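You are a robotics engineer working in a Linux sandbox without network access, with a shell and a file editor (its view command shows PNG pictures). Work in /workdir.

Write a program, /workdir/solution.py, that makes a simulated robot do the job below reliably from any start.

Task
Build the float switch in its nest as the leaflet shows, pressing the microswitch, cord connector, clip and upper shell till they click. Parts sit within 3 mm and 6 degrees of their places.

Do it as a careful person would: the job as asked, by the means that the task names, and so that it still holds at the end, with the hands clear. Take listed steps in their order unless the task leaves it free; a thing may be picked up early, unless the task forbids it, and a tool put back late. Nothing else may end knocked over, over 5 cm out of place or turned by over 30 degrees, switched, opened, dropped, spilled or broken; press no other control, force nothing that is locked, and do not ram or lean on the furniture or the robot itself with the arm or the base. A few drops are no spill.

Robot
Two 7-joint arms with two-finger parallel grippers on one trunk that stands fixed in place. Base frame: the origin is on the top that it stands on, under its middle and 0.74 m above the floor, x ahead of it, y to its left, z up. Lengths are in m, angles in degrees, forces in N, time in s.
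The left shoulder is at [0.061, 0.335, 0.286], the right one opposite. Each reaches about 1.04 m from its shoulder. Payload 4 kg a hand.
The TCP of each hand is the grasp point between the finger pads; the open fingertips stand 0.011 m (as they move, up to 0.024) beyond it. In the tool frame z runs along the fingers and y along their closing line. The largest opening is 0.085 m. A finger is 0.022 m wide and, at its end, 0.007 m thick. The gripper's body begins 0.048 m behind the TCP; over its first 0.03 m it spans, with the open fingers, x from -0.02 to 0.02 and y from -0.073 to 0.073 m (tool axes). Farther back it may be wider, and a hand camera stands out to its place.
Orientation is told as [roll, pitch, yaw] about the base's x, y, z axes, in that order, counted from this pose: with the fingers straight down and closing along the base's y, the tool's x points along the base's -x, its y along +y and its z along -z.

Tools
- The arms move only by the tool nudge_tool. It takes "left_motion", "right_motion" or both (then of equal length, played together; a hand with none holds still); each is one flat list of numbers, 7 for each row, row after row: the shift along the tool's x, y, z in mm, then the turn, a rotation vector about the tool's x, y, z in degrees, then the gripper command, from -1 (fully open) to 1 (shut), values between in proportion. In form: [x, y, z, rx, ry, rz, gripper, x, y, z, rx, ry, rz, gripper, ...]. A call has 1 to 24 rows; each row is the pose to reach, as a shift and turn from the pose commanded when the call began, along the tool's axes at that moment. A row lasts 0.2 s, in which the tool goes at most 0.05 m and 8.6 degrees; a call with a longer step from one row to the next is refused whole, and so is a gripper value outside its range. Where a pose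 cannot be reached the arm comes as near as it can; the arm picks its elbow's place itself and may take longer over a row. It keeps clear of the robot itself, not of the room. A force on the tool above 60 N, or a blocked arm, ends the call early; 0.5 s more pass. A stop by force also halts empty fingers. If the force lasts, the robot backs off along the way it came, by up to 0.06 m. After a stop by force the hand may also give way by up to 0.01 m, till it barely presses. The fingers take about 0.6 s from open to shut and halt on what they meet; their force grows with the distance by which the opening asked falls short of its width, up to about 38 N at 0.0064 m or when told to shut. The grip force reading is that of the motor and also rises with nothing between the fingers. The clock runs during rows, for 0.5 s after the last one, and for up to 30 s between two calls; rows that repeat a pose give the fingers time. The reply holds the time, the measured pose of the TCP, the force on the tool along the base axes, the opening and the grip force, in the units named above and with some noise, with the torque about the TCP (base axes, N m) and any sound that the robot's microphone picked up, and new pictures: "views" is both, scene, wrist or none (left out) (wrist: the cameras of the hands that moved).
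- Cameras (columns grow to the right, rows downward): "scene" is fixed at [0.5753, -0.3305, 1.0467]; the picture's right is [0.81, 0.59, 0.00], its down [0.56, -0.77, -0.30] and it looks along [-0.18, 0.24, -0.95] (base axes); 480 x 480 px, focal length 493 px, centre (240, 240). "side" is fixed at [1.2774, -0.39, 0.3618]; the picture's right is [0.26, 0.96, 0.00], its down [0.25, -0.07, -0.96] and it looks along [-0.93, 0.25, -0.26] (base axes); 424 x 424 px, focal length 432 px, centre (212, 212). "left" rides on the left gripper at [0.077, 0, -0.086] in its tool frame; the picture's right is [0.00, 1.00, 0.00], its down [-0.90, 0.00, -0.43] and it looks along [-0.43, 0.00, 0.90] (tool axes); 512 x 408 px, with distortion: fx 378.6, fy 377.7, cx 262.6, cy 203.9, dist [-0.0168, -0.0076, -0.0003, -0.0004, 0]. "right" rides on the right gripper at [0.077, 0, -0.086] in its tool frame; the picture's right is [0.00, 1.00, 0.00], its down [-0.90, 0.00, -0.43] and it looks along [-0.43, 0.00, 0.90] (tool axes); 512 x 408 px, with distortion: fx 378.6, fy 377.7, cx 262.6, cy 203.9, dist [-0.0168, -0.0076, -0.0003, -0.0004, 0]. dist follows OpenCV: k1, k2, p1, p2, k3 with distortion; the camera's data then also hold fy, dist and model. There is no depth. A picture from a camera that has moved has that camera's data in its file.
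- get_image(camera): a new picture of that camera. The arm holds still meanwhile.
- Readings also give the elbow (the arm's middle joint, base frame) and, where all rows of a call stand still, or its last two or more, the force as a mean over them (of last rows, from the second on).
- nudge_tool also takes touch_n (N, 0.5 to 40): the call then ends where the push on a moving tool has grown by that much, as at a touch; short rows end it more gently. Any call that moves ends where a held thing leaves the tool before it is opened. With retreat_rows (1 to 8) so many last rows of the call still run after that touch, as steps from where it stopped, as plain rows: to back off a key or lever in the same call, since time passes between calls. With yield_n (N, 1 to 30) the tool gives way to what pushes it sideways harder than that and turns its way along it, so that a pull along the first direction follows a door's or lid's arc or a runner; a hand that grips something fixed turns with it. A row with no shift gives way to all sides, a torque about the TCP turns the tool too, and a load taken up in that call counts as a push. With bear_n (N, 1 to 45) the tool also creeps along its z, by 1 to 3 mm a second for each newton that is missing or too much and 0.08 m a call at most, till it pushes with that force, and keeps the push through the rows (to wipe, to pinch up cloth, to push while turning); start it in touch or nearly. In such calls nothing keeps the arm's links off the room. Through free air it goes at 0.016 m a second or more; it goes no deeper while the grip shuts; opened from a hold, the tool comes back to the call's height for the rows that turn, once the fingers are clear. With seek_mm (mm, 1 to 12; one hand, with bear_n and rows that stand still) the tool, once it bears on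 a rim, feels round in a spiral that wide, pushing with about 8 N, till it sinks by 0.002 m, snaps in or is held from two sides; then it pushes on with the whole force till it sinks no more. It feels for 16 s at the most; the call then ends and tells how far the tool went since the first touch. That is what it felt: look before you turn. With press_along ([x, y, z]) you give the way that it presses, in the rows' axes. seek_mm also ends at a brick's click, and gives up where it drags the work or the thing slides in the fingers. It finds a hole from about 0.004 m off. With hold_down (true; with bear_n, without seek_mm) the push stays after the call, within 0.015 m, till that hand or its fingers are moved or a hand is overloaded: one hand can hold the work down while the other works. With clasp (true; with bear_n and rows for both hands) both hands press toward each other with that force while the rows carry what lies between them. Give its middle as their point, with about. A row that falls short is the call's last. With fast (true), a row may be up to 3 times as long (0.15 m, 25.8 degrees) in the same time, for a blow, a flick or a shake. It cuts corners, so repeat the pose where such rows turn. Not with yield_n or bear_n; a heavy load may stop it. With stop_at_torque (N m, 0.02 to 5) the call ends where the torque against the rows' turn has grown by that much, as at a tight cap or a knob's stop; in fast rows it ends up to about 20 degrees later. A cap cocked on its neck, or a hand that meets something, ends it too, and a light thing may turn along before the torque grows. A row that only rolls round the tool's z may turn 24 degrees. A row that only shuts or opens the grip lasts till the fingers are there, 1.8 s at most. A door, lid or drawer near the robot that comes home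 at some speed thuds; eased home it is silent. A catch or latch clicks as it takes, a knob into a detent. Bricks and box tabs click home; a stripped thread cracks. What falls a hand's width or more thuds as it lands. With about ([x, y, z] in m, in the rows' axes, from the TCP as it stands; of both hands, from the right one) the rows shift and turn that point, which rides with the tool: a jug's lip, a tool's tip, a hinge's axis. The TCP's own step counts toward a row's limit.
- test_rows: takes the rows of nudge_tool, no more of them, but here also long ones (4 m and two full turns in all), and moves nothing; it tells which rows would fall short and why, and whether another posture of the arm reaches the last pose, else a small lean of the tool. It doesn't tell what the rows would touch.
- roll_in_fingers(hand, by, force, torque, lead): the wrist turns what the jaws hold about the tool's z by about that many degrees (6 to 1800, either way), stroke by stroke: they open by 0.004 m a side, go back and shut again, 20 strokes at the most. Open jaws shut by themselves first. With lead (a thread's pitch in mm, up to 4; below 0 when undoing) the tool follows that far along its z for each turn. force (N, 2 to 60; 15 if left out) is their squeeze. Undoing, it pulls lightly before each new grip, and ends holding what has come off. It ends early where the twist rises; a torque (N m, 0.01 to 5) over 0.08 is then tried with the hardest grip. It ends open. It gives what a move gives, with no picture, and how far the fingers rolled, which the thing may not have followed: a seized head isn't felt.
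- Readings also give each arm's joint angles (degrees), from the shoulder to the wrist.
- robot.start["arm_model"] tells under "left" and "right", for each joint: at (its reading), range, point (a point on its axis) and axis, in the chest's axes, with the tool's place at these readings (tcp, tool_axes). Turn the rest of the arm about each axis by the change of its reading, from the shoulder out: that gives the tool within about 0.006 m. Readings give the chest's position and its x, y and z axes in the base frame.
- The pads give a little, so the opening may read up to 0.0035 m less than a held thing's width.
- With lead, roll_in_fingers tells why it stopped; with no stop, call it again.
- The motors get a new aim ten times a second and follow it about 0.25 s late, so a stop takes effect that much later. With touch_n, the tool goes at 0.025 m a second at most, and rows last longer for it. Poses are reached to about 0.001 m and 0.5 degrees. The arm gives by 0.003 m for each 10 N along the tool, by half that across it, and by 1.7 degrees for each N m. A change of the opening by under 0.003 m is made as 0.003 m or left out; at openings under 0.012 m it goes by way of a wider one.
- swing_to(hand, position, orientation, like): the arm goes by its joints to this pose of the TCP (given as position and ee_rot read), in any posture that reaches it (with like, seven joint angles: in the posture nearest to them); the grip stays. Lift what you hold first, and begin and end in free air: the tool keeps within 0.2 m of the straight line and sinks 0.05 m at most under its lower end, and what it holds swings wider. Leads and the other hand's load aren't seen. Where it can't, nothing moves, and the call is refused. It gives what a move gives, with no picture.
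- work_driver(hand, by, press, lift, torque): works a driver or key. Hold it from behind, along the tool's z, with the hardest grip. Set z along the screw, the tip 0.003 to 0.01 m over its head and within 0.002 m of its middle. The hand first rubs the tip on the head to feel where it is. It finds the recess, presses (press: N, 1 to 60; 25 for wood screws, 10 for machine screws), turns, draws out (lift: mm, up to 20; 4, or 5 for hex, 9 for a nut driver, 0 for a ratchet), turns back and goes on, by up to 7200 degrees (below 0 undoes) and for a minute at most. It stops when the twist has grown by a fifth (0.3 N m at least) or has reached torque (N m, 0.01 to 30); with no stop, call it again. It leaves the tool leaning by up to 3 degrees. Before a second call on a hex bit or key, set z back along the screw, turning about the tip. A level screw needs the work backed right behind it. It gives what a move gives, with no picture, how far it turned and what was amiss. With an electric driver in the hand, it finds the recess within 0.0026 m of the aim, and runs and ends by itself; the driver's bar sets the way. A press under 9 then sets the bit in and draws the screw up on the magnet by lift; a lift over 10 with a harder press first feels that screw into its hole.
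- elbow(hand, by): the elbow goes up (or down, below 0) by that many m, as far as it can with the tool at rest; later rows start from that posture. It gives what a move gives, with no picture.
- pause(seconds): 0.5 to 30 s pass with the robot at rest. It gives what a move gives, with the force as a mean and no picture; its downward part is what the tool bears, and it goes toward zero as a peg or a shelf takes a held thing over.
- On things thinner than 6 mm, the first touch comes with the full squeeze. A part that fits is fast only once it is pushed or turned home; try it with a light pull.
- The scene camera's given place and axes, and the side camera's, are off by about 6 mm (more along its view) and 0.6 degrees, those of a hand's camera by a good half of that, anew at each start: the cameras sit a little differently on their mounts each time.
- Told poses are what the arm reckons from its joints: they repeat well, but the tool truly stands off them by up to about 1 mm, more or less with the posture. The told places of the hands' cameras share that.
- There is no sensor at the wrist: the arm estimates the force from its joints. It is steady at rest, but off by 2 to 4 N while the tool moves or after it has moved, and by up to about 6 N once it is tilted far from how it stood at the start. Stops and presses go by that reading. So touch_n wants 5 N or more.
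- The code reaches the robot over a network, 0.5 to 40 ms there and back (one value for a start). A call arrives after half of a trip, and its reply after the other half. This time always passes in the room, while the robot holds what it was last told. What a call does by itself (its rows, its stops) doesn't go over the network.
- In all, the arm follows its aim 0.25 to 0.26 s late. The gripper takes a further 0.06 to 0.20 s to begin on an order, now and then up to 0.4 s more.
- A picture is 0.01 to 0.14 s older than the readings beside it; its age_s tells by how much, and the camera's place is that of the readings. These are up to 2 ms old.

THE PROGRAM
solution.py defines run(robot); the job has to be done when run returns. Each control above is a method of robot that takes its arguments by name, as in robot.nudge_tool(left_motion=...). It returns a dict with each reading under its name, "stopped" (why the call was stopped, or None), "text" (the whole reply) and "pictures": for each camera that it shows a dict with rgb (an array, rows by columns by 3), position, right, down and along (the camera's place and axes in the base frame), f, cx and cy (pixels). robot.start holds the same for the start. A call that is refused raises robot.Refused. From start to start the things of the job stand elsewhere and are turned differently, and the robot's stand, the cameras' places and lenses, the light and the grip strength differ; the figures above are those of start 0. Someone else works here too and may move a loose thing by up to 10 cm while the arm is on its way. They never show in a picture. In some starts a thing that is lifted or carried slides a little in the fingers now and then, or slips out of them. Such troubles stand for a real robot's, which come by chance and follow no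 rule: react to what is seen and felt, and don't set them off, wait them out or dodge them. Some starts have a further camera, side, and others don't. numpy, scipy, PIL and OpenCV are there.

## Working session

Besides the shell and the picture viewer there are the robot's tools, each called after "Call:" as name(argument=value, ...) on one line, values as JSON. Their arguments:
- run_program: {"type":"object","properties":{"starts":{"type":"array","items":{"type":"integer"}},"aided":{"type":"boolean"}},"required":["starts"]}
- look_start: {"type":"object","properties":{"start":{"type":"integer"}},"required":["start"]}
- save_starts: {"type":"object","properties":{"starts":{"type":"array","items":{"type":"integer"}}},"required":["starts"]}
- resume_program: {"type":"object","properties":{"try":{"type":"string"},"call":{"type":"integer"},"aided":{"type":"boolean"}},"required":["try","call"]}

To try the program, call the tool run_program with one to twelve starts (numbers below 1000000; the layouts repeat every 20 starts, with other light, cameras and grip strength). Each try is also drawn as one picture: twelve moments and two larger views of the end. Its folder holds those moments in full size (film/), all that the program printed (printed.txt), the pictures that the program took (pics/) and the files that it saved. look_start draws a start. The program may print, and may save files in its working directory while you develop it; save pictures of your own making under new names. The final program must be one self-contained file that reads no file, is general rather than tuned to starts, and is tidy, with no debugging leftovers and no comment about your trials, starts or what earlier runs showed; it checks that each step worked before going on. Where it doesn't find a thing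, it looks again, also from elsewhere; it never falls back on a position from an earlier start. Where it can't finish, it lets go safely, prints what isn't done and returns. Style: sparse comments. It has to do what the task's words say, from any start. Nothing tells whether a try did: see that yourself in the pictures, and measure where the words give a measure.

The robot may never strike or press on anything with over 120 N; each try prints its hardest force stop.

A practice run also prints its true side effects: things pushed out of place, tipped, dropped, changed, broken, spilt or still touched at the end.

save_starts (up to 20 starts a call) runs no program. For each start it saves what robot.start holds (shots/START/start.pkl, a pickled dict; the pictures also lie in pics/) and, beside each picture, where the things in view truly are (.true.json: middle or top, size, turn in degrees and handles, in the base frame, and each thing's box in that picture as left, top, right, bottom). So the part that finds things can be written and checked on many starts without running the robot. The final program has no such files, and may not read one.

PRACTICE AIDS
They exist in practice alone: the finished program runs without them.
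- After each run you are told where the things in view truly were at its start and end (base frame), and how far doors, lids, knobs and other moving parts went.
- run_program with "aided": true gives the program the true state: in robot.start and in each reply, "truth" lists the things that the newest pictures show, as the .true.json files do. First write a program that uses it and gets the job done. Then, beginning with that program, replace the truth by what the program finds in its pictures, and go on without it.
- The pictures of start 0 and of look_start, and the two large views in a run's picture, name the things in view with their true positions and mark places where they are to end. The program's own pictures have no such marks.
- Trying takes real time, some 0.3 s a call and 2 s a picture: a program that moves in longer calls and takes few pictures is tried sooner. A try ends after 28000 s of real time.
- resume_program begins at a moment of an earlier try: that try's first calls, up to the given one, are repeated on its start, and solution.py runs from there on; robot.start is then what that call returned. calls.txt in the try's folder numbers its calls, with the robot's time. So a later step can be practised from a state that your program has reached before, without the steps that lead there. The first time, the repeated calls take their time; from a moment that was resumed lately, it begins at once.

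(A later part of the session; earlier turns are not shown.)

```bash
cd /workdir && grep -n "=====" runs/123_start183/notes.txt | head -20; awk '/===== upper shell/{f=1} f' runs/123_start183/notes.txt | head -70 | cut -c1-260
```

```text
21:===== lower shell 35.1 26
27:===== lower shell 50.2 33
44:===== microswitch 106.0 57
68:===== cord connector 148.4 89
91:===== ball cage 193.8 120
108:===== striker 228.6 142
125:===== steel ball 259.6 164
142:===== clip 286.1 185
165:===== upper shell 333.0 216
250:===== upper shell 462.9 295
254:===== upper shell 476.7 302
339:===== upper shell 608.3 382
343:===== upper shell 620.9 389
425:===== upper shell 755.3 467
429:===== upper shell 768.4 474
510:===== upper shell 909.4 554
515:===== upper shell 923.5 561
523:===== upper shell 964.5 579
608:===== upper shell 1097.8 656
612:===== upper shell 1110.9 663
===== upper shell 333.0 216
recognise upper shell 0.918 (639.4 65.3 0.2 | -0.0 0.0 90.6) colour 0.075
grasp (0, 0) True left width 0.057 lie None
track (639.2 64.6 0.2 | -0.0 0.0 90.9) 0.937
track (639.1 64.9 0.1 | -0.0 0.0 90.8) 0.854
gripped (639.1 65.1 0.6 | -0.1 -0.5 90.9) 0.81 width 0.057 in hand (0.2 -0.1 0.2 | -0.1 -0.5 -0.1)
in hand (0.6 -0.1 -1.7 | 0.0 0.1 -0.3) kept 0.611 free 0.847 px 1.985 0.057
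SLID (0.6 -0.1 -1.7 | 0.0 0.1 -0.3) kept 0.611 free 0.847 px 1.985 
in hand (0.4 -0.1 0.5 | 0.0 -1.3 -0.3) kept 0.628 free 0.76 px 1.018 0.057
nest moved (-0.1 -0.0 0.6 | -0.0 -0.0 -0.1) 0.70 / lower shell (-0.7 -0.2 -0.0 | -0.0 -0.0 -0.1) 0.44 / ball cage (-0.3 0.2 -0.0 | 0.0 0.0 -0.1) 0.39
hover error (1.0 -0.1 54.4 | 0.1 -0.2 0.0)
in hand (-0.4 0.0 0.6 | -0.0 -0.8 -0.1) kept 0.636 free 0.837 px 0.935 0.057
nest moved (0.0 0.2 -0.2 | -0.0 0.0 -0.0) 0.63 / lower shell (-1.3 -0.1 -0.0 | -0.0 -0.0 -0.2) 0.68 / ball cage (-0.1 0.2 0.0 | 0.0 0.0 -0.2) 0.00
hover error (-1.2 -0.0 25.4 | 0.1 -0.2 0.1)
in hand (0.1 0.1 2.1 | 0.0 -4.2 0.2) kept 0.493 free 0.923 px 2.895 0.057
SLID (0.1 0.1 2.1 | 0.0 -4.2 0.2) kept 0.493 free 0.923 px 2.895 
down (0.3 -0.1 4.4 | 0.2 -4.6 0.3) [-1.9  0.5  6.8] proud 8.307
in hand (0.1 -0.0 -0.0 | -0.0 -0.5 -0.2) kept 0.81 free 0.828 px 0.276 0.057
nest moved (-0.1 -0.1 -0.2 | -0.0 0.0 -0.0) 0.63 / lower shell (-0.8 -0.3 0.0 | 0.0 0.0 -0.1) 0.62 / ball cage (-0.1 0.2 0.0 | 0.0 0.0 -0.2) 0.00
hover error (-0.4 0.4 24.2 | 0.2 -4.4 0.2)
in hand (0.2 0.0 -0.1 | -0.0 -0.4 -0.1) kept 0.806 free 0.828 px 0.319 0.057
nest moved (0.2 0.1 0.1 | -0.0 0.0 0.0) 0.70 / lower shell (-0.8 -0.3 0.0 | 0.0 0.0 -0.1) 0.00 / ball cage (-0.1 0.2 0.0 | 0.0 0.0 -0.2) 0.00
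hover error (-2.4 0.1 25.2 | 0.1 0.0 0.1)
in hand (0.4 0.0 1.0 | 0.0 -2.8 0.0) kept 0.651 free 0.879 px 1.428 0.057
SLID (0.4 0.0 1.0 | 0.0 -2.8 0.0) kept 0.651 free 0.879 px 1.428 
down (0.9 0.4 2.8 | 0.0 -2.7 0.2) [-2.4 -0.7  5.4] proud 5.055
in hand (0.1 -0.0 -0.1 | -0.0 -0.1 -0.1) kept 0.812 free 0.821 px 0.315 0.057
nest moved (-0.2 -0.1 -0.0 | -0.0 0.0 0.0) 0.72 / lower shell (-1.1 0.1 -0.0 | -0.0 -0.0 -0.2) 0.56 / ball cage (-0.1 0.2 0.0 | 0.0 0.0 -0.2) 0.00
hover error (0.3 0.9 26.2 | 0.1 -2.8 0.3)
in hand (0.1 0.0 -0.1 | -0.0 0.1 -0.1) kept 0.802 free 0.819 px 0.394 0.057
nest moved (-0.0 0.2 0.3 | 0.0 0.0 -0.0) 0.81 / lower shell (-1.1 0.1 0.0 | 0.0 0.0 -0.2) 0.00 / ball cage (-0.1 0.2 0.0 | 0.0 0.0 -0.2) 0.00
hover error (-2.4 -0.0 25.1 | -0.2 0.0 0.3)
in hand (0.8 0.0 1.4 | -0.0 -4.5 0.0) kept 0.423 free 0.893 px 2.032 0.057
SLID (0.8 0.0 1.4 | -0.0 -4.5 0.0) kept 0.423 free 0.893 px 2.032 
down (0.7 -0.1 4.0 | -0.2 -4.7 0.3) [-1.6  1.8  7.8] proud 8.046
in hand (0.1 0.0 -0.0 | -0.0 -0.0 -0.1) kept 0.821 free 0.823 px 0.197 0.057
nest moved (-0.1 -0.2 0.0 | -0.0 0.0 0.0) 0.79 / lower shell (-2.0 0.1 -0.0 | 0.0 -0.0 -0.3) 0.56 / ball cage (-0.1 0.2 0.0 | 0.0 0.0 -0.2) 0.00
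hover error (1.7 -1.1 23.2 | -0.2 -4.5 0.3)
in hand (-0.0 -0.0 -0.0 | -0.0 0.2 0.0) kept 0.793 free 0.799 px 0.095 0.057
nest moved (-0.3 -0.0 -0.0 | -0.0 0.0 -0.0) 0.82 / lower shell (-2.0 0.1 0.0 | 0.0 0.0 -0.3) 0.00 / ball cage (-0.1 0.2 0.0 | 0.0 0.0 -0.2) 0.00
hover error (-1.9 -0.1 26.1 | 0.1 0.0 -0.1)
in hand (0.7 0.0 1.4 | 0.0 -4.5 0.0) kept 0.397 free 0.861 px 1.806 0.057
SLID (0.7 0.0 1.4 | 0.0 -4.5 0.0) kept 0.397 free 0.861 px 1.806 
down (0.8 -0.6 3.8 | 0.1 -4.7 -0.0) [-1.2  0.6  4.4] proud 7.813
in hand (-0.1 -0.0 -0.0 | -0.0 0.5 0.0) kept 0.732 free 0.749 px 0.168 0.057
nest moved (0.1 0.1 -0.0 | -0.0 0.0 0.0) 0.84 / lower shell (-2.0 0.1 0.0 | 0.0 0.0 -0.3) 0.00 / ball cage (-0.1 0.2 0.0 | 0.0 0.0 -0.2) 0.00
hover error (-0.3 0.6 24.0 | 0.1 -4.5 -0.1)
in hand (0.1 0.0 -0.2 | 0.0 1.0 0.2) kept 0.752 free 0.787 px 0.607 0.057
nest moved (-0.0 0.1 0.2 | -0.0 0.0 -0.0) 0.91 / lower shell (-2.0 0.1 0.0 | 0.0 0.0 -0.3) 0.00 / ball cage (-0.1 0.2 0.0 | 0.0 0.0 -0.2) 0.00
hover error (-2.6 0.2 25.6 | -0.0 -0.2 -0.2)
in hand (0.7 0.0 1.4 | 0.0 -4.3 0.0) kept 0.417 free 0.875 px 1.787 0.057
SLID (0.7 0.0 1.4 | 0.0 -4.3 0.0) kept 0.417 free 0.875 px 1.787 
down (1.1 -0.2 3.5 | 0.0 -4.6 -0.1) [-1.2  0.3  5.3] proud 7.387
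in hand (0.0 0.0 0.0 | -0.0 0.1 0.0) kept 0.834 free 0.832 px 0.108 0.057
nest moved (-0.0 -0.3 -0.1 | -0.0 0.0 0.0) 0.91 / lower shell (-2.0 0.1 -0.0 | 0.0 0.0 -0.3) 0.00 / ball cage (-0.1 0.2 0.0 | 0.0 0.0 -0.2) 0.00
hover error (1.6 0.2 24.1 | 0.0 -4.4 -0.2)
in hand (0.7 0.0 -0.3 | -0.0 -0.2 -0.0) kept 0.561 free 0.906 px 1.734 0.057
SLID (0.7 0.0 -0.3 | -0.0 -0.2 -0.0) kept 0.561 free 0.906 px 1.734 
nest moved (-0.1 0.3 0.0 | 0.0 0.0 0.0) 0.94 / lower shell (-2.0 0.1 -0.0 | 0.0 0.0 -0.3) 0.00 / ball cage (-0.1 0.2 0.0 | 0.0 0.0 -0.2) 0.00
hover error (-1.9 0.1 25.5 | -0.1 -0.1 -0.3)
in hand (0.0 0.0 -0.0 | -0.0 -0.1 -0.0) kept 0.906 free 0.914 px 0.062 0.057
nest moved (-0.2 -0.2 0.3 | -0.0 0.0 -0.0) 0.95 / lower shell (-2.0 0.1 0.0 | 0.0 0.0 -0.3) 0.00 / ball cage (-0.1 0.2 0.0 | 0.0 0.0 -0.2) 0.00
hover error (-2.6 0.5 25.8 | -0.1 -0.2 -0.2)
in hand (0.6 -0.0 1.9 | 0.0 -4.8 -0.0) kept 0.265 free 0.919 px 2.091 0.057
SLID (0.6 -0.0 1.9 | 0.0 -4.8 -0.0) kept 0.265 free 0.919 px 2.091 
down (0.8 0.0 2.3 | -0.1 -5.2 -0.3) [-2.   0.7  1.3] proud 6.647
in hand (0.1 0.0 0.0 | 0.0 -0.5 0.0) kept 0.918 free 0.92 px 0.124 0.057
nest moved (0.0 -0.1 -0.1 | 0.0 0.0 -0.0) 0.96 / lower shell (-2.0 0.1 -0.0 | 0.0 0.0 -0.3) 0.00 / ball cage (-0.1 0.2 0.0 | 0.0 0.0 -0.2) 0.00
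hover error (-1.8 0.3 25.7 | -0.1 -5.0 -0.2)
in hand (0.1 0.0 0.1 | 0.0 -0.3 0.0) kept 0.92 free 0.921 px 0.093 0.057
```

```bash
cd /workdir && cat src/25_parts.py && cat src/30_view.py
```

```text
# ---------------------------------------------------------------- the job's things (mm)
# Each stands on z = 0 with +x toward the cord's end of the float.

SHELL = (-24.85, 26.35, 32.95, 17.9)
SIDES = (-1, 1)
REVERSIBLE = ('microswitch', 'cord connector', 'striker')


def nest_solids():
    return [box(-79.6, 89.6, -49.7, 49.7, 0.2, 7.2), box(58, 70.7, -7.7, 7.7, 7.8, 13.5),
            wall(SHELL, [(0.7, 7.8), (6.15, 7.8), (6.15, 12.7), (2.15, 12.7), (0.7, 10.8)])]


def lower_shell_solids():
    solids = [wall(SHELL, [(-3, 0), (0, 0), (0, 13.8), (-3, 13.8)], notch=5),
              loft([level(egg(SHELL, -0.5), 0.1), level(egg(SHELL, -0.5), 3.9)]),
              box(15.2, 31, -12.85, 12.85, 3.9, 9.9), box(-44.4, -41.3, -8, 8, 3.9, 8.9)]
    for s in SIDES:
        solids += [box(-32.9, -6.9, s * 14, s * 17, 3.9, 8.9), box(5.7, 8.6, s * 5, s * 13, 3.9, 8.9),
                   loft([level(circle(26, s * 9.5, r, 12), z) for r, z in ((1.35, 9.9), (1.35, 15.3), (0.5, 17))])]
    return solids


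def switch_solids():
    solids = [box(-7.85, 7.85, -13.85, 13.85, 0, 10.3), box(-10.4, -7.85, -2.9, 2.9, 2.7, 7.4)]
    for s in SIDES:
        solids += [box(7.85, 12, s * 2.7, s * 7.3, 4, 4.8),
                   loft([level(circle(3, s * 9.45, 1.95, 10), z) for z in (-0.02, 10.32)])]
    return solids


def connector_solids():
    sockets = [loft([np.insert(circle(s * 3.5, 8, 2.5, 10), 0, x, axis=1) for x in (14.5, 15.45)]) for s in SIDES]
    return [rounded_box(-2.55, 15, -7.9, 7.9, 0, 16, 1.8), box(-11.85, -2.6, -4.2, 4.2, 0, 16),
            box(-13.9, -11.85, -6.35, 6.35, 0, 16)] + sockets


def cage_solids():
    def flared(outline):
        return loft([level(outline(flare), z) for flare, z in ((0, 2.3), (0, 14.3), (1.1, 16))])
    solids = [box(-23, 23, -13.5, 13.5, 0, 2.3), flared(lambda f: oblong(-23, -19.5 - f, -11.1, 11.1))]
    for s in SIDES:
        solids += [flared(lambda f: oblong(-23, 23, *sorted((s * (10 + f), s * 13.5)))),
                   flared(lambda f: oblong(19.4, 23, *sorted((s * (3.6 + f), s * 10))))]
    return solids


def striker_solids():
    return [box(-7.35, -2.55, -9.1, 9.1, 0.2, 19.7), box(-2.55, 7.8, -2.95, 2.95, 0.2, 19.7)]


def clip_solids():
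    solids = [box(-22.9, 22.9, -13.35, 13.35, 13.1, 15.6)]
    for s in SIDES:
        solids += [box(-12, 12, s * 13.9, s * 16.7, 0, 16), box(-22.9, 22.9, s * 10.4, s * 13.35, 4.5, 13.1),
                   box(23.35, 26, s * 4.4, s * 10, 0, 16), box(-26, -23.35, s * 4.4, s * 10, 0, 16)]
    return solids


def upper_shell_solids():
    shape = (-24.9, 28.95, 32.8, 20.4)
    dome = [level(egg(shape, 7.8 * (math.cos(a) - 1)), 20 + 8.7 * math.sin(a)) for a in np.radians(range(0, 91, 15))]
    rim = [(-5.4, 4.2), (-1.4, 4.2), (-1.4, 0), (0, 0), (0, 13), (-5.4, 13)]
    return [wall(shape, rim, notch=4.9), loft([level(egg(shape), 13)] + dome)]


class Part:
    """A part: how it looks, how it is held and where it belongs.

    place is its x and z in the lower shell, grip the x of the fingertips and their usual and greatest height,
    colour its mean over a disc of radius core, press the x at which a part that snaps is pushed home,
    way the x and z from its place at which it has the most room on the way down, release how far over its place
    it is let go and slack how far off it may sit. The striker is left 1.3 mm short of the cage's end wall,
    which would kick it back at any jolt, and so has less slack. The upper shell comes down behind the clip
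    and moves forward before it reaches the connector.
    """

    def __init__(self, name, model, place, grip, width, colour, core, press=None, way=(), release=-0.5, slack=2.4,
                 turns=(0,)):
        self.name, self.model, self.turns, self.release, self.slack = name, model, turns, release * MM, slack * MM
        self.place = shift(place[0] * MM, 0, place[1] * MM)
        self.grip_x, self.grip_z, self.grip_limit = np.multiply(grip, MM)
        self.width, self.core, self.colour = width * MM, core * MM, np.array(colour)
        self.way = np.array([*way, (0, release)]) * MM
        self.press = None if press is None else np.array([press * MM, 0, model.high[2]])
        self.radius = np.linalg.norm(model.vertices[:, :2], axis=1).max()
        self.round, self.vivid = isinstance(model, MirrorBall), np.linalg.norm(colour[1:]) > 0.5
        self.least = 0.18 if self.round else 0.4
        self.flip = shift(z=model.low[2] + model.high[2]) @ turn(x=180) if name in REVERSIBLE else None
        self.half_turn = shift(*model.middle) @ turn(z=180) @ shift(*-model.middle)
        self.printed, self.small = name == 'microswitch', self.radius < 0.035 and not self.round
        self.pose, self.spot, self.top = None, None, UP
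        self.loose, self.astray, self.misses, self.steps = press is not None, False, 0, 0

    def lose(self, spot):
        """From now on the part may lie anyhow, somewhere near a spot."""
        self.pose, self.spot, self.top, self.astray = None, spot * [1, 1, 0], UP, True

    def lies(self):
        """All the ways in which it can rest on the bench, with its middle over the origin."""
        return [np.eye(4)] if self.round else [turn(z=yaw) @ T for T in self.model.lies for yaw in range(0, 360, 12)]

    def distinct(self, hits, most, apart):
        """The poses of the first hits that differ from each other by some degrees or stand elsewhere."""
        kept, middle = [], np.r_[self.model.middle, 1]
        for _, T in hits[:400]:
            twins = [T] if self.flip is None else [T, T @ self.flip]
            if len(kept) < most and all(min(angle(twin, S) for twin in twins) > apart
                                        or np.linalg.norm((T - S) @ middle) > 0.008 for S in kept):
                kept.append(T)
        return kept

    def mismatch(self, colour, in_nest=False):
        """How far a colour is from its own; in the nest the light is dimmer and bluer."""
        strength, off = np.linalg.norm(self.colour[1:]), colour - self.colour
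        slack = np.array([0.09 + 0.25 * strength, 0.015 + 0.22 * strength, 0.015 + 0.22 * strength])
        return (((off - in_nest * np.clip(off, [-0.5, 0, 0], [0, 0, 0.06])) / slack) ** 2).sum(-1)


def leaflet_parts():
    """The parts in the leaflet's order."""
    return [
        Part('lower shell', Model(lower_shell_solids()), place=(0, 0), release=-2,
             grip=(-24, 6.5, 10), width=52, colour=(-0.3, -0.5, 0.66), core=17),
        Part('microswitch', Model(switch_solids()), place=(23, 10), press=1,
             grip=(0, 5, 6.5), width=28, colour=(-0.42, 0.11, 0.07), core=9),
        Part('cord connector', Model(connector_solids()), place=(56.3, 6), press=-6, way=[(-0.8, 5), (0, 2.5)],
             grip=(8.5, 4, 11), width=16, colour=(-0.18, 0.05, 0.12), core=7),
        Part('ball cage', Model(cage_solids()), place=(-17.8, 4.2), release=-2,
             grip=(0, 10.8, 12), width=27, colour=(0.2, 0.08, 0.04), core=14),
        Part('striker', Model(striker_solids()), place=(2.5, 6.6), way=[(-1.3, 5), (0, 2.5)], release=-2, slack=1.1,
             grip=(-5, 14.5, 15.5), width=18, colour=(-0.25, -0.6, -0.32), core=5),
        Part('steel ball', MirrorBall(9.5), place=(-21, 6.6), release=7.5, slack=1.3, turns=range(0, 180, 20),
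             grip=(0, 7, 8.3), width=19, colour=(0.25, 0.07, 0.08), core=5),
        Part('clip', Model(clip_solids()), place=(-17.8, 16), press=0, release=1.5, turns=(0, 180),
             grip=(0, 5, 11), width=33, colour=(0.1, 0.27, -1.15), core=12),
        Part('upper shell', Model(upper_shell_solids(), seam=13), place=(0, 9.5), press=0,
             way=[(-2.2, 15), (-0.7, 11.5), (-0.7, 5), (0, 2.5)],
             grip=(-24, 6, 15), width=57, colour=(-0.05, 1.0, 0.03), core=17)]


# ---------------------------------------------------------------- the gripper (mm, tool frame)

CAMERA = shift(0.0768, 0, -0.0861) @ turn(y=-25.49) @ turn(z=90)


def tip_reach(width):
    """How far the fingertips stand beyond the TCP at an opening (m)."""
    return math.sqrt(0.05715 ** 2 - (width / 2 - 0.0056) ** 2) - 0.03255


def pad_model(width):
    half, tip = width / 2 / MM, tip_reach(width) / MM
    a = np.radians(range(0, 91, 30))
    side = np.vstack([[(11, tip - 37.5)], np.c_[6 + 5 * np.cos(a), tip - 5 + 5 * np.sin(a)]])
    outline = np.vstack([side, side[::-1] * [-1, 1]])
    return Model([loft([np.insert(outline, 1, y, axis=1) for y in sorted((s * (half + y0), s * (half + y1)))[::-1]])
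                  for s in SIDES for y0, y1 in ((0, 1.55), (1.55, 6.6))])


def finger_model(width):
    """Blocks that cover the fingers, to tell what they hide."""
    half, tip = width / 2 / MM, tip_reach(width) / MM
    return Model([box(-x, x, s * half, s * (half + y), tip - z0, tip - z1) for s in SIDES
                  for x, y, z0, z1 in ((11, 6.6, 38, 0), (8, 15, 45, 6), (14, 42, 75, 39))])


def finger_points(width):
    """Points on the leading faces of the fingers."""
    half, tip = width / 2, tip_reach(width)
    return np.array([(x * MM, s * (half + y * MM), tip - z * MM) for s in SIDES
                     for xs, ys, z in ((11, (0, 6.6), 0), (8, (11, 15), 7), (14, (20, 31, 42), 39))
                     for x in np.linspace(-xs, xs, 5) for y in ys])


# ---------------------------------------------------------------- pictures

FLAT = (4, 4, 0.5, 0.1, 0.1, 8)
CHANCE = 0.2


def log_colour(rgb):
    r, g, b = np.moveaxis(np.log(rgb + 8), -1, 0)
    return np.stack([(r + g + b) / 3, r - g, b - g], axis=-1).astype(np.float32)


def bench_colour(colours):
    """The bench is the greenest large surface in a picture."""
    if len(colours) < 50:
        return np.zeros(3, np.float32)
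    grey = colours[:, 1] + colours[:, 2]
    bench = np.median(colours[grey <= np.percentile(grey, 50)], axis=0)
    off = np.linalg.norm(colours[:, 1:] - bench[1:], axis=1)
    return np.median(colours[off <= max(0.05, off.min())], axis=0)


def told_pose(picture):
    axes = np.array([picture['right'], picture['down'], picture['along']], float).T
    return frame(Rotation.from_matrix(axes).as_matrix(), picture['position'])


class View:
    """A picture with its camera; a hand camera's pose follows its arm's calibration."""

    def __init__(self, picture, arm=None):
        self.told = shift(z=arm.lift) @ told_pose(picture) @ arm.stray if arm else told_pose(picture)
        self.arm, self.body = arm, None
        self.f = np.array([picture['f'], picture.get('fy', picture['f'])], float)
        self.c = np.array([picture['cx'], picture['cy']], float) - (0 if arm else 0.5)
        self.dist = np.array(picture.get('dist', np.zeros(5)), float)
        self.rgb = np.asarray(picture['rgb'])[..., :3].astype(np.float32)
        self.size = np.array(self.rgb.shape[1::-1])
        light = self.rgb.mean(2)
        r, g, b = self.rgb.transpose(2, 0, 1) / (light + 25)
        tint = cv2.GaussianBlur(np.dstack([r - g, (r + g) / 2 - b]), (0, 0), 0.9)
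        shade = cv2.GaussianBlur(2 * np.sqrt((light + 25) / 130), (0, 0), 0.6)
        self.features = np.dstack([shade, 1.3 * tint[..., 0], 0.9 * tint[..., 1]])
        self.tool = self.told @ inv(CAMERA)
        self.fingers = finger_model(arm.width).faces(self.tool) if arm else np.zeros((0, 3, 3))

    @property
    def pose(self):
        return self.told @ self.arm.mount if self.arm else self.told

    def oriented(self):
        """Saturated contrast across eight directions, spread by a pixel or two."""
        gx, gy = (cv2.Sobel(self.features, cv2.CV_32F, *d) / 8 for d in ((1, 0), (0, 1)))
        c = np.array([np.linalg.norm(gx * math.cos(a) + gy * math.sin(a), axis=2) for a in np.arange(8) * np.pi / 8])
        c = np.maximum(c - 0.5 * np.roll(c, 4, axis=0), 0)
        return np.array([cv2.GaussianBlur(cv2.dilate(m, np.ones((3, 3))), (0, 0), 0.8) for m in c / (c + 0.04)])

    def pixels(self, cam):
        x, y = (cam[..., :2] / np.maximum(cam[..., 2:], 0.01)).T
        k1, k2, p1, p2, k3 = self.dist
        r2 = np.minimum(x * x + y * y, 1.5)
        s = 1 + r2 * (k1 + r2 * (k2 + r2 * k3))
        bent = np.array([x * s + 2 * p1 * x * y + p2 * (r2 + 2 * x * x),
                         y * s + 2 * p2 * x * y + p1 * (r2 + 2 * y * y)])
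        return bent.T * self.f + self.c

    def project(self, pts):
        return self.pixels(apply(inv(self.pose), pts))

    def ground(self, uv, z=0.0):
        """Where the rays through pixels meet a level plane."""
        K = np.array([[self.f[0], 0, self.c[0]], [0, self.f[1], self.c[1]], [0, 0, 1]])
        xy = cv2.undistortPoints(np.array(uv, float).reshape(-1, 1, 2), K, self.dist)[:, 0]
        T = self.pose
        rays = np.c_[xy, np.ones(len(xy))] @ T[:3, :3].T
        return (T[:3, 3] + rays * ((z - T[2, 3]) / np.minimum(rays[:, 2:], -0.01))).reshape(*np.shape(uv)[:-1], 3)

    def inside(self, uv, margin=0):
        return np.all((uv >= margin) & (uv <= self.size - 1 - margin), axis=-1)

    def covered(self, spheres=(), faces=()):
        """A mask of the pixels behind the fingers, some spheres and some triangles."""
        mask = np.zeros(self.size[::-1], np.uint8)
        for *centre, radius in spheres:
            x, y, z = apply(inv(self.pose), centre)
            if z > radius and math.hypot(x, y) < 1.2 * z:
                u, v = self.project([centre])[0]
                cv2.circle(mask, (int(u), int(v)), int(self.f[0] * radius * math.hypot(x, y, z) / z ** 2), 1, -1)
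        triangles = np.vstack([self.fingers, *faces])
        cam = apply(inv(self.pose), triangles.reshape(-1, 3))
        uv = np.clip(self.pixels(cam), -3000, 3000).reshape(-1, 3, 2)
        for corners in uv[(cam[:, 2].reshape(-1, 3) > 0.01).all(1)]:
            cv2.fillConvexPoly(mask, np.round(corners).astype(np.int32), 1)
        return cv2.dilate(mask, np.ones((3, 3))).astype(np.float32)

    def sample(self, image, uv):
        flat = uv.reshape(-1, uv.shape[-2], 2).astype(np.float32)
        out = cv2.remap(image, flat[..., 0], flat[..., 1], cv2.INTER_LINEAR, borderMode=cv2.BORDER_REPLICATE)
        return out.reshape(uv.shape[:-1] + image.shape[2:])


class Edges:
    """A model's visible edge points in one view, with the picture's contrast across each."""
    STEP = 0.5

    def __init__(self, view, model, T, reach, others=(), spacing=3.5):
        self.view, self.reach = view, reach
        eye = view.pose[:3, 3]
        local_eye = apply(inv(T), eye)
        self.scale = np.linalg.norm(local_eye - model.middle) / view.f[0]
        local, along = model.outline(local_eye, spacing * self.scale)
        pts = apply(T, local)
        uv = view.project(pts)
        tangent = unit(view.project(apply(T, local + 1e-4 * along)) - uv)
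        normal = tangent[:, ::-1] * [1, -1]
        keep = view.inside(uv, 4) & ~hidden(eye, pts, model.faces(T))
        cover = np.vstack([view.fingers, *others])
        if len(cover) and keep.any():
            across = normal @ view.pose[:3, :2].T * 2.5 * self.scale
            lifted = pts + unit(eye - pts) * 0.001
            keep &= ~(hidden(eye, lifted + across, cover) | hidden(eye, lifted - across, cover))
        self.local, self.uv, self.normal, tangent = local[keep], uv[keep], normal[keep], tangent[keep]
        self.offsets = np.arange(-reach - 1, reach + 1.01, self.STEP)
        self.contrast = np.zeros((len(self.uv), len(self.offsets)))
        if reach and len(self.uv):
            spots = self.uv[:, None] + self.offsets[None, :, None] * self.normal[:, None]
            profile = np.mean([view.sample(view.features, spots + k * tangent[:, None])
                               for k in (-1.5, -0.5, 0.5, 1.5)], axis=0)
            self.contrast[:, 1:-1] = np.linalg.norm(profile[:, 2:] - profile[:, :-2], axis=2)

    def cells(self):
        """The direction, row and column of each point in the view's oriented contrast."""
        u, v = np.round(self.uv).astype(int).T
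        return np.round(np.arctan2(self.normal[:, 1], self.normal[:, 0]) * 8 / np.pi).astype(int) % 8, v, u

    def moved(self, T):
        """How far each point lies along its normal at another pose, in pixels."""
        return ((self.view.project(apply(T, self.local)) - self.uv) * self.normal).sum(1)

    def match(self, spread):
        """The offset of the likeliest contrast peak for each point, and its weight."""
        c = self.contrast
        peak = np.zeros(c.shape, bool)
        peak[:, 2:-2] = (c[:, 2:-2] >= c[:, 1:-3]) & (c[:, 2:-2] > c[:, 3:-1])
        merit = peak * c / (c + 0.1) * np.exp(-0.5 * (self.offsets / spread) ** 2)
        k = np.clip(merit.argmax(1), 1, c.shape[1] - 2)
        i = np.arange(len(c))
        a, b, e = c[i, k - 1], c[i, k], c[i, k + 1]
        fine = np.clip(0.5 * (a - e) / np.minimum(a - 2 * b + e, -1e-6), -0.5, 0.5)
        return self.offsets[k] + fine * self.STEP, (merit[i, k] > 0) * b ** 2 / (b ** 2 + 0.04 ** 2)


def fit(views, model, T, sigma, anchor=None, others=(), spreads=(3, 2, 1.3, 1, 0.8)):
    """The pose near T that lays a model's edges on the pictures' edges, and the share of them found.

    sigma is how far T may be off (mm and degrees) along and about the anchor's axes.
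    """
    anchor = T if anchor is None else anchor
    scale = np.r_[np.multiply(sigma[:3], MM), np.radians(sigma[3:])]
    x, found = np.zeros(6), [0.0]

    def at(x):
        return anchor @ twist(x * scale) @ inv(anchor) @ T

    for spread in spreads:
        H, b, found = np.eye(6), -x, []
        for view in views:
            edges = Edges(view, model, at(x), int(2 * spread + 2), others)
            if len(edges.uv) > 5:
                d, w = edges.match(spread)
                found += list(w * np.exp(-0.5 * (d / 0.7) ** 2))
                w = w / (1 + (d / (0.6 * spread)) ** 2) ** 2
                J = np.array([edges.moved(at(x + 0.01 * u)) for u in np.eye(6)]) / 0.01
                H, b = H + (J * w) @ J.T, b + J @ (w * d)
        x = x + np.linalg.solve(H, b)
    return at(x), float(np.sum(found) / max(len(found), 25))


def matches(view, model, poses, reach, others=(), level=True):
    """Slides each pose over the picture by up to reach (m), level or square to the view; its best score and place."""
    eye = view.pose[:3, 3]
    r = int(np.clip(reach * view.f[0] / np.linalg.norm(eye - poses[0][:3, 3]), 2, 70))
    windows = np.lib.stride_tricks.sliding_window_view(
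        np.pad(view.oriented, ((0, 0), (r, r), (r, r))), (2 * r + 1, 2 * r + 1), axis=(1, 2))
    for T in poses:
        edges = Edges(view, model, T, 0, others, spacing=3 + np.ptp(model.vertices) / 0.04)
        if len(edges.uv) < 8:
            yield -math.inf, T
            continue
        score = (windows[edges.cells()].sum(0) - CHANCE * len(edges.uv)) / math.sqrt(len(edges.uv))
        best = np.array(np.unravel_index(score.argmax(), score.shape))[::-1] - r
        middle = apply(T, model.middle)
        if level:
            by = view.ground(view.project(middle[None]) + best, middle[2])[0] - middle
        else:
            by = view.pose[:3, :2] @ (best / view.f) * ((middle - eye) @ view.pose[:3, 2])
        yield float(score.max()), shift(*by) @ T


def ranked(hits):
    return sorted(hits, key=lambda hit: -hit[0])


def refine(view, model, T, reach, sigma, others=(), yaws=(0,)):
    """Short searches about a pose, each followed by a fit with sigma along the base's axes; the best of them."""
    hits = matches(view, model, [shift(*T[:3, 3]) @ turn(z=a) @ frame(T[:3, :3]) for a in yaws], reach, others)
    return best_of(fit([view], model, T, sigma, shift(*T[:3, 3]), others) for _, T in hits)


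def best_of(results):
    return max(results, key=lambda result: result[1])


def backward(view, part, T, share, others=()):
    """Whether a picture shows a part rather the other way round than in a pose that has some share of its edges."""
    _, turned = fit([view], part.model, T @ part.half_turn, (1.5,) * 6, others=others)
    return len(part.turns) == 1 and turned > share + 0.04


def sift(view, part, bench, known):
    """The view with only the edges that lie near a part's colour and belong to no known model."""
    colour = part.round | (part.mismatch(log_colour(cv2.GaussianBlur(view.rgb, (0, 0), 1)) - bench) < 25)
    taken = np.zeros(view.oriented.shape, bool)
    for model, T in known:
        taken[Edges(view, model, T, 0, spacing=1).cells()] = True
    sifted = copy.copy(view)
    sifted.oriented = (view.oriented * ndimage.maximum_filter(colour, 7)
                       * ~ndimage.maximum_filter(taken, (3, 5, 5), mode='wrap'))
    return sifted


def stereo(views, model, poses, reach):
    """Each pose moved to where two views agree on it, with its score."""
    eyes = np.array([view.pose[:3, 3] for view in views])
    for (first, A), (second, B) in zip(*(matches(view, model, poses, reach, level=False) for view in views)):
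        rays = unit([apply(A, model.middle), apply(B, model.middle)] - eyes)
        a, b = eyes + np.linalg.lstsq(rays.T * [1, -1], eyes[1] - eyes[0], rcond=None)[0][:, None] * rays
        miss = max(0, np.linalg.norm(a - b) / MM - 2)
        yield first + second - miss / 2, shift(*(a + b) / 2 - apply(A, model.middle)) @ A


def tumble(views, part, middle):
    """Poses of a part with its middle near a point, turned anyhow, that two views agree on; the best first."""
    model, rng = part.model, np.random.default_rng(0)
    turns = [T[:3, :3] for T in part.lies()] + list(Rotation.random(1500 * part.small, rng).as_matrix())
    hits = ranked(stereo(views, model, [frame(R, middle - R @ model.middle) for R in turns], 0.016))
    for spread in np.radians([] if part.round else [9, 6, 3]):
        parents = part.distinct(hits, 12, 15)
        poses = [T @ shift(*model.middle) @ twist(np.r_[0, 0, 0, rng.normal(0, spread, 3)]) @ shift(*-model.middle)
                 for T in parents for _ in range(25)]
        hits = ranked(stereo(views, model, parents + poses, 0.005))
    return part.distinct(hits, 6, 15)


def settle(views, part, T, others):
    """Fits a part that may lie anyhow."""
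    sigma = (2, 2, 2) + (0.01 if part.round else 5,) * 3
    return fit(views, part.model, T, sigma, shift(*apply(T, part.model.middle)), others)


def agreement(views, model, T, others):
    """How much some views speak for a pose, and the share of its edges that they show; each may be a little off."""
    counts = [len(Edges(view, model, T, 0, others).uv) for view in views]
    shares = [fit([view], model, T, (1, 1, 0.2, 0.1, 0.1, 0.1), shift(*T[:3, 3]), others)[1] for view in views]
    return np.subtract(shares, CHANCE / 2) @ np.sqrt(counts), np.mean(shares)


def surface_colour(view, model, T, others):
    """The mean colour of a picture where a model would show."""
    faces, eye = model.faces(T), view.pose[:3, 3]
    pts = np.einsum('kc,fcx->kfx', 0.2 + 0.4 * np.eye(3), faces).reshape(-1, 3)
    areas = np.tile(np.cross(faces[:, 1] - faces[:, 0], faces[:, 2] - faces[:, 0]), (3, 1))
    uv = view.project(pts)
    seen = view.inside(uv) & ~hidden(eye, pts, np.vstack([view.fingers, *others]))
    weights = np.maximum((areas * (eye - pts)).sum(1), 0) * seen
    return weights @ log_colour(view.sample(view.rgb, uv)) / (weights.sum() + 1e-15)


def print_shows(view, T):
    """Above zero if the top of a microswitch in some pose shows its white print, below if it is plain."""
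    if unit(view.pose[:3, 3] - T[:3, 3]) @ T[:3, 2] < 0.25:
        return 0
    patches = (np.array(list(itertools.product(range(-6, -1), ys, [10.3]))) * MM
               for ys in (range(-4, 5), (-10, -9, -8, 8, 9, 10)))
    middle, sides = (view.sample(view.rgb, view.project(apply(T, patch))).mean() for patch in patches)
    return math.log((middle + 8) / (sides + 8)) - 0.12
```

```bash
cd /workdir && sed -n 1,165p runs/123_start183/notes.txt | grep -E "=====|nest moved|built|down|nest \(" | cut -c1-220; cat tools/replay.py; cat tools/t_clipview.py
```

```text
nest (516.5 -45.9 0.0 | 0.0 0.0 -2.0) 0.817
nest (503.6 -50.0 -0.8 | -0.0 0.0 0.2) 0.754 [0.75, 0.34] left
nest (502.4 -49.0 -0.9 | 0.0 -0.0 -0.0) 0.81 [0.81, 0.34] right
===== lower shell 35.1 26
===== lower shell 50.2 33
nest moved (0.6 -0.8 0.0 | 0.0 0.0 0.2) 0.65
nest moved (0.4 0.1 0.1 | -0.0 0.0 0.1) 0.59
down (0.1 -0.4 -0.5 | 0.1 0.0 -0.1) [-1.  -0.2  3. ] proud -0.405
nest moved (-0.0 0.1 -0.7 | -0.0 0.0 -0.1) 0.66 / lower shell (-0.3 -0.3 -0.0 | -0.0 0.0 -0.0) 0.63
built lower shell (-0.7 -0.4 0.4 | -0.4 0.7 -0.0) 0.659 
===== microswitch 106.0 57
nest moved (0.0 -0.4 0.3 | -0.0 0.0 -0.1) 0.83 / lower shell (-0.3 -0.3 -0.0 | -0.0 0.0 0.1) 0.63
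nest moved (0.1 -0.1 -0.1 | -0.0 0.0 0.1) 0.81 / lower shell (-0.3 -0.4 0.0 | -0.0 0.0 -0.0) 0.59
down (0.3 0.0 1.1 | -0.1 0.1 0.3) [-1.7  1.4  3.5] proud 1.109
nest moved (-0.1 0.1 0.0 | -0.0 -0.0 -0.1) 0.77 / lower shell (-0.2 -0.3 0.0 | -0.0 0.0 0.1) 0.62
built microswitch (0.1 -0.3 0.8 | -0.1 0.6 -0.1) 0.42 
===== cord connector 148.4 89
nest moved (-0.5 -0.1 0.7 | -0.0 -0.0 0.1) 0.84 / lower shell (-0.0 -0.1 0.0 | -0.0 0.0 0.0) 0.70
nest moved (0.1 0.0 -0.2 | -0.0 -0.0 -0.0) 0.89 / lower shell (-0.1 -0.1 0.0 | -0.0 0.0 0.0) 0.70
down (0.4 -0.1 1.0 | 0.2 -0.1 0.1) [ 1.2 -0.5  3.2] proud 1.074
nest moved (-0.0 0.1 0.2 | 0.0 -0.0 0.0) 0.87 / lower shell (0.0 -0.0 0.0 | 0.0 -0.0 -0.1) 0.73
built cord connector (0.4 -0.0 0.4 | 0.2 -0.4 -0.2) 0.696 
===== ball cage 193.8 120
nest moved (0.9 0.3 0.1 | 0.0 -0.0 -0.0) 0.75 / lower shell (0.1 0.0 0.0 | 0.0 0.0 -0.2) 0.60
nest moved (-0.2 -0.1 -0.3 | 0.0 -0.0 0.1) 0.75 / lower shell (-0.1 0.1 -0.0 | 0.0 -0.0 -0.4) 0.54
down (-0.0 -0.3 0.1 | -0.1 -0.1 0.2) [-0.7 -0.1  4.3] proud 0.126
nest moved (0.1 0.0 -0.0 | 0.0 -0.0 -0.0) 0.73 / lower shell (-0.1 -0.0 -0.0 | -0.0 -0.0 -0.2) 0.60 / ball cage (-0.1 -0.2 0.0 | 0.0 -0.0 -0.1) 0.62
built ball cage (0.3 -0.2 0.7 | -0.1 -0.5 -0.0) 0.638 
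===== striker 228.6 142
nest moved (0.3 -0.1 0.2 | -0.0 -0.0 0.0) 0.74 / lower shell (0.2 -0.2 -0.0 | 0.0 -0.0 -0.1) 0.53 / ball cage (-0.1 0.0 -0.0 | -0.0 -0.0 -0.2) 0.62
nest moved (-0.5 0.1 -0.2 | 0.0 -0.0 -0.0) 0.76 / lower shell (0.1 -0.2 -0.0 | 0.0 -0.0 -0.0) 0.45 / ball cage (-0.2 0.1 -0.0 | 0.0 -0.0 -0.3) 0.58
down (0.6 0.0 -0.5 | 0.1 -0.2 -0.1) [-1.5 -0.5  3.4] proud -0.445
nest moved (0.1 -0.1 0.1 | 0.0 -0.0 0.0) 0.74 / lower shell (0.3 -0.2 -0.0 | 0.0 -0.0 -0.1) 0.49 / ball cage (-0.2 0.3 0.0 | 0.0 -0.0 -0.2) 0.62
built striker (0.4 0.3 0.4 | 0.6 0.7 -0.6) 0.681 
===== steel ball 259.6 164
nest moved (0.2 0.1 -0.1 | 0.0 -0.0 -0.0) 0.74 / lower shell (0.0 -0.1 0.0 | 0.0 0.0 -0.1) 0.58 / ball cage (-0.1 0.2 0.0 | 0.0 -0.0 -0.1) 0.63
nest moved (-0.3 0.0 0.1 | 0.0 -0.0 0.0) 0.75 / lower shell (-0.0 -0.1 0.0 | 0.0 -0.0 -0.1) 0.56 / ball cage (-0.0 0.2 0.0 | 0.0 -0.0 -0.1) 0.66
down (-0.2 -0.3 7.6 | -0.0 -0.0 0.0) [-0.7 -0.7 -0.2] proud 7.645
nest moved (-0.0 0.1 -0.0 | 0.0 -0.0 -0.0) 0.73 / lower shell (0.0 -0.1 -0.0 | 0.0 -0.0 -0.1) 0.58 / ball cage (-0.0 0.2 -0.0 | -0.0 -0.0 -0.1) 0.66
built steel ball (-0.2 -0.1 0.0 | -0.0 -0.0 0.0) 0.586 
===== clip 286.1 185
nest moved (-0.0 0.2 0.3 | 0.0 -0.0 0.0) 0.76 / lower shell (0.1 -0.2 0.0 | 0.0 -0.0 -0.0) 0.53 / ball cage (-0.1 0.2 0.0 | 0.0 -0.0 -0.2) 0.62
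nest moved (-0.0 -0.2 -0.1 | 0.0 -0.0 0.0) 0.76 / lower shell (-0.0 -0.1 -0.0 | 0.0 -0.0 0.0) 0.50 / ball cage (0.1 0.2 0.0 | -0.0 0.0 -0.1) 0.38
down (0.4 0.0 1.2 | -0.1 0.1 -0.1) [-0.8 -0.4  0.8] proud 1.266
nest moved (0.0 -0.2 -0.6 | 0.0 -0.0 0.0) 0.78 / lower shell (-0.1 -0.2 0.0 | 0.0 0.0 -0.1) 0.48 / ball cage (0.3 0.2 -0.0 | 0.0 0.0 -0.1) 0.22
built clip (1.0 0.1 1.2 | 0.0 -0.7 -0.0) 0.59 
===== upper shell 333.0 216
# replays a run's log through the run's own solution.py, offline; hook(ns) may patch it
import sys,pickle,glob,os,time
class Diverged(Exception): pass
def replay(run,hook=None,src=None):
    d=glob.glob('/workdir/runs/%s*'%run)[0]
    start,log=pickle.load(open(d+'/log.pkl','rb'))
    ns={}; code=src or open(d+'/solution.py').read()
    exec(compile(code,'sol','exec'),ns)
    ns['note']=lambda *a:None; ns['trace']=lambda *a:None
    ns.setdefault('pose_text',lambda T:''); ns.setdefault('truth_text',lambda *a:''); ns.setdefault('truth_world',lambda *a:''); ns['VERBOSE']=False
    class R:
        class Refused(Exception): pass
        def __init__(s): s.start=start; s.log=[]
        def __getattr__(s,k):
            def f(**a):
                if len(s.log)>=len(log) or log[len(s.log)][0]!=k: raise Diverged(len(s.log))
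                s.log.append(log[len(s.log)]); return s.log[-1][2]
            return f
    if hook: hook(ns)
    r=R()
    try: ns['Builder'](r).run()
    except Diverged as e: print('diverged at',e,'of',len(log))
    return ns
import sys,copy
exec(open('/workdir/tools/lib.py').read())
from replay import replay
ims=[]
for run in sys.argv[1:]:
    class Stop(BaseException): pass
    def hook(ns):
        old=ns['Cell'].update; n=[0]
        def update(cell,view):
            load=view.arm.load
            if load and load.part.name=='clip':
                n[0]+=1
                hand=[load.part.model.faces(view.tool@load.pose)]
                before=[p.pose.copy() for p in cell.built]; nb=cell.nest.copy()
                old(cell,view)
                moved=cell.nest@np.linalg.inv(nb)
                if n[0]==1:
                    for poses in ([moved@b for b in before],[p.pose for p in cell.built]):
                        im=(255*(view.rgb[...,::-1]/255)**0.7).astype(np.uint8)
                        c=view.project(poses[0][None,:3,3])[0]; s=3.6; hx,hy=135,100
                        M=np.array([[s,0,s*(hx-c[0])],[0,s,s*(hy-c[1])]],float)
                        out=cv2.warpAffine(im,M,(int(2*hx*s),int(2*hy*s)),flags=cv2.INTER_CUBIC)
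                        for k,col in ((0,(255,0,255)),(3,(0,255,0))):
                            p=cell.built[k]
                            e=ns['Edges'](view,p.model,poses[k],2,others=cell.covers(p)+hand,spacing=3.5)
                            for q in e.uv@M[:,:2].T+M[:,2]: cv2.circle(out,tuple(np.round(q*8).astype(int)),9,col,-1,cv2.LINE_AA,3)
                        ims.append(out)
                    raise Stop
            else: old(cell,view)
        ns['Cell'].update=update
        ns['Builder'].withdraw=lambda s:None
    try: replay(run,hook)
    except Stop: pass
mont(ims,2,'/workdir/view/a.png',1,['']*len(ims))
```

```bash
cd /workdir && ls runs | tail -60 | tr '\n' ' '; ls runs/*/notes.txt | wc -l; ls runs/123_start183; cat runs/123_start183/*.txt | grep -i -E "truly|lower shell" | head -5 | cut -c1-400; cat tools/endt.py
```

```text
101_start242 101_start243 102_start240 103_start240 104_start202 104_start204 104_start210 104_start213 105_start200 105_start208 105_start213 105_start215 106_start161 106_start170 106_start171 106_start175 106_start184 106_start193 106_start215 106_start222 107_start171 108_start171 109_start171 110_start171 111_start171 112_start171 113_start171 114_start171 115_start171 116_start171 117_start171 118_start171 119_start171 120_start244 120_start245 120_start246 120_start247 120_start248 120_start249 120_start250 120_start251 120_start252 120_start253 120_start254 120_start255 121_start247 122_start241 122_start247 123_start164 123_start183 123_start222 123_start240 123_start247 123_start256 123_start257 123_start258 123_start259 123_start260 123_start261 123_start262 272
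calls.txt
cases.pkl
film
film.png
log.pkl
notes.txt
pics
printed.txt
solution.py
spot lower shell [ 0.3715 -0.1712  0.    ] [0.5]
===== lower shell 35.1 26
recognise lower shell 0.817 (365.7 -174.7 -0.1 | 0.0 0.0 -129.7) colour 0.01
TROUBLE Trouble('the lower shell is not as it was seen') 50.2 33
===== lower shell 50.2 33
import pickle,glob,sys,numpy as np
for b in sys.argv[1:]:
  for d in sorted(glob.glob('/workdir/runs/%s_*'%b)):
    s,log=pickle.load(open(d+'/log.pkl','rb')); rel={}
    for k,a,o in log:
        t={t['name']:t for t in o.get('truth') or []}
        if 'lower shell' in t:
            y=np.radians(t['lower shell']['yaw']); u=np.array([np.cos(y),np.sin(y),0])
            for n in ('ball cage','striker','steel ball'):
                if n in t:
                    x=(np.array(t[n]['centre'])-t['lower shell']['centre'])@u*1000
                    if np.linalg.norm(np.array(t[n]['centre'])-t['lower shell']['centre'])<0.03 and t[n]['centre'][2]<0.027: rel.setdefault(n,[]).append(x)
    b_=[l for l in open(d+'/notes.txt') if l.startswith('built striker')][-1][14:50]
    print(d[-8:],*['%s first %.1f mean %.1f last %.1f'%(n[-5:],v[0],np.mean(v),v[-1]) for n,v in rel.items()],b_,sep=' | ')
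```

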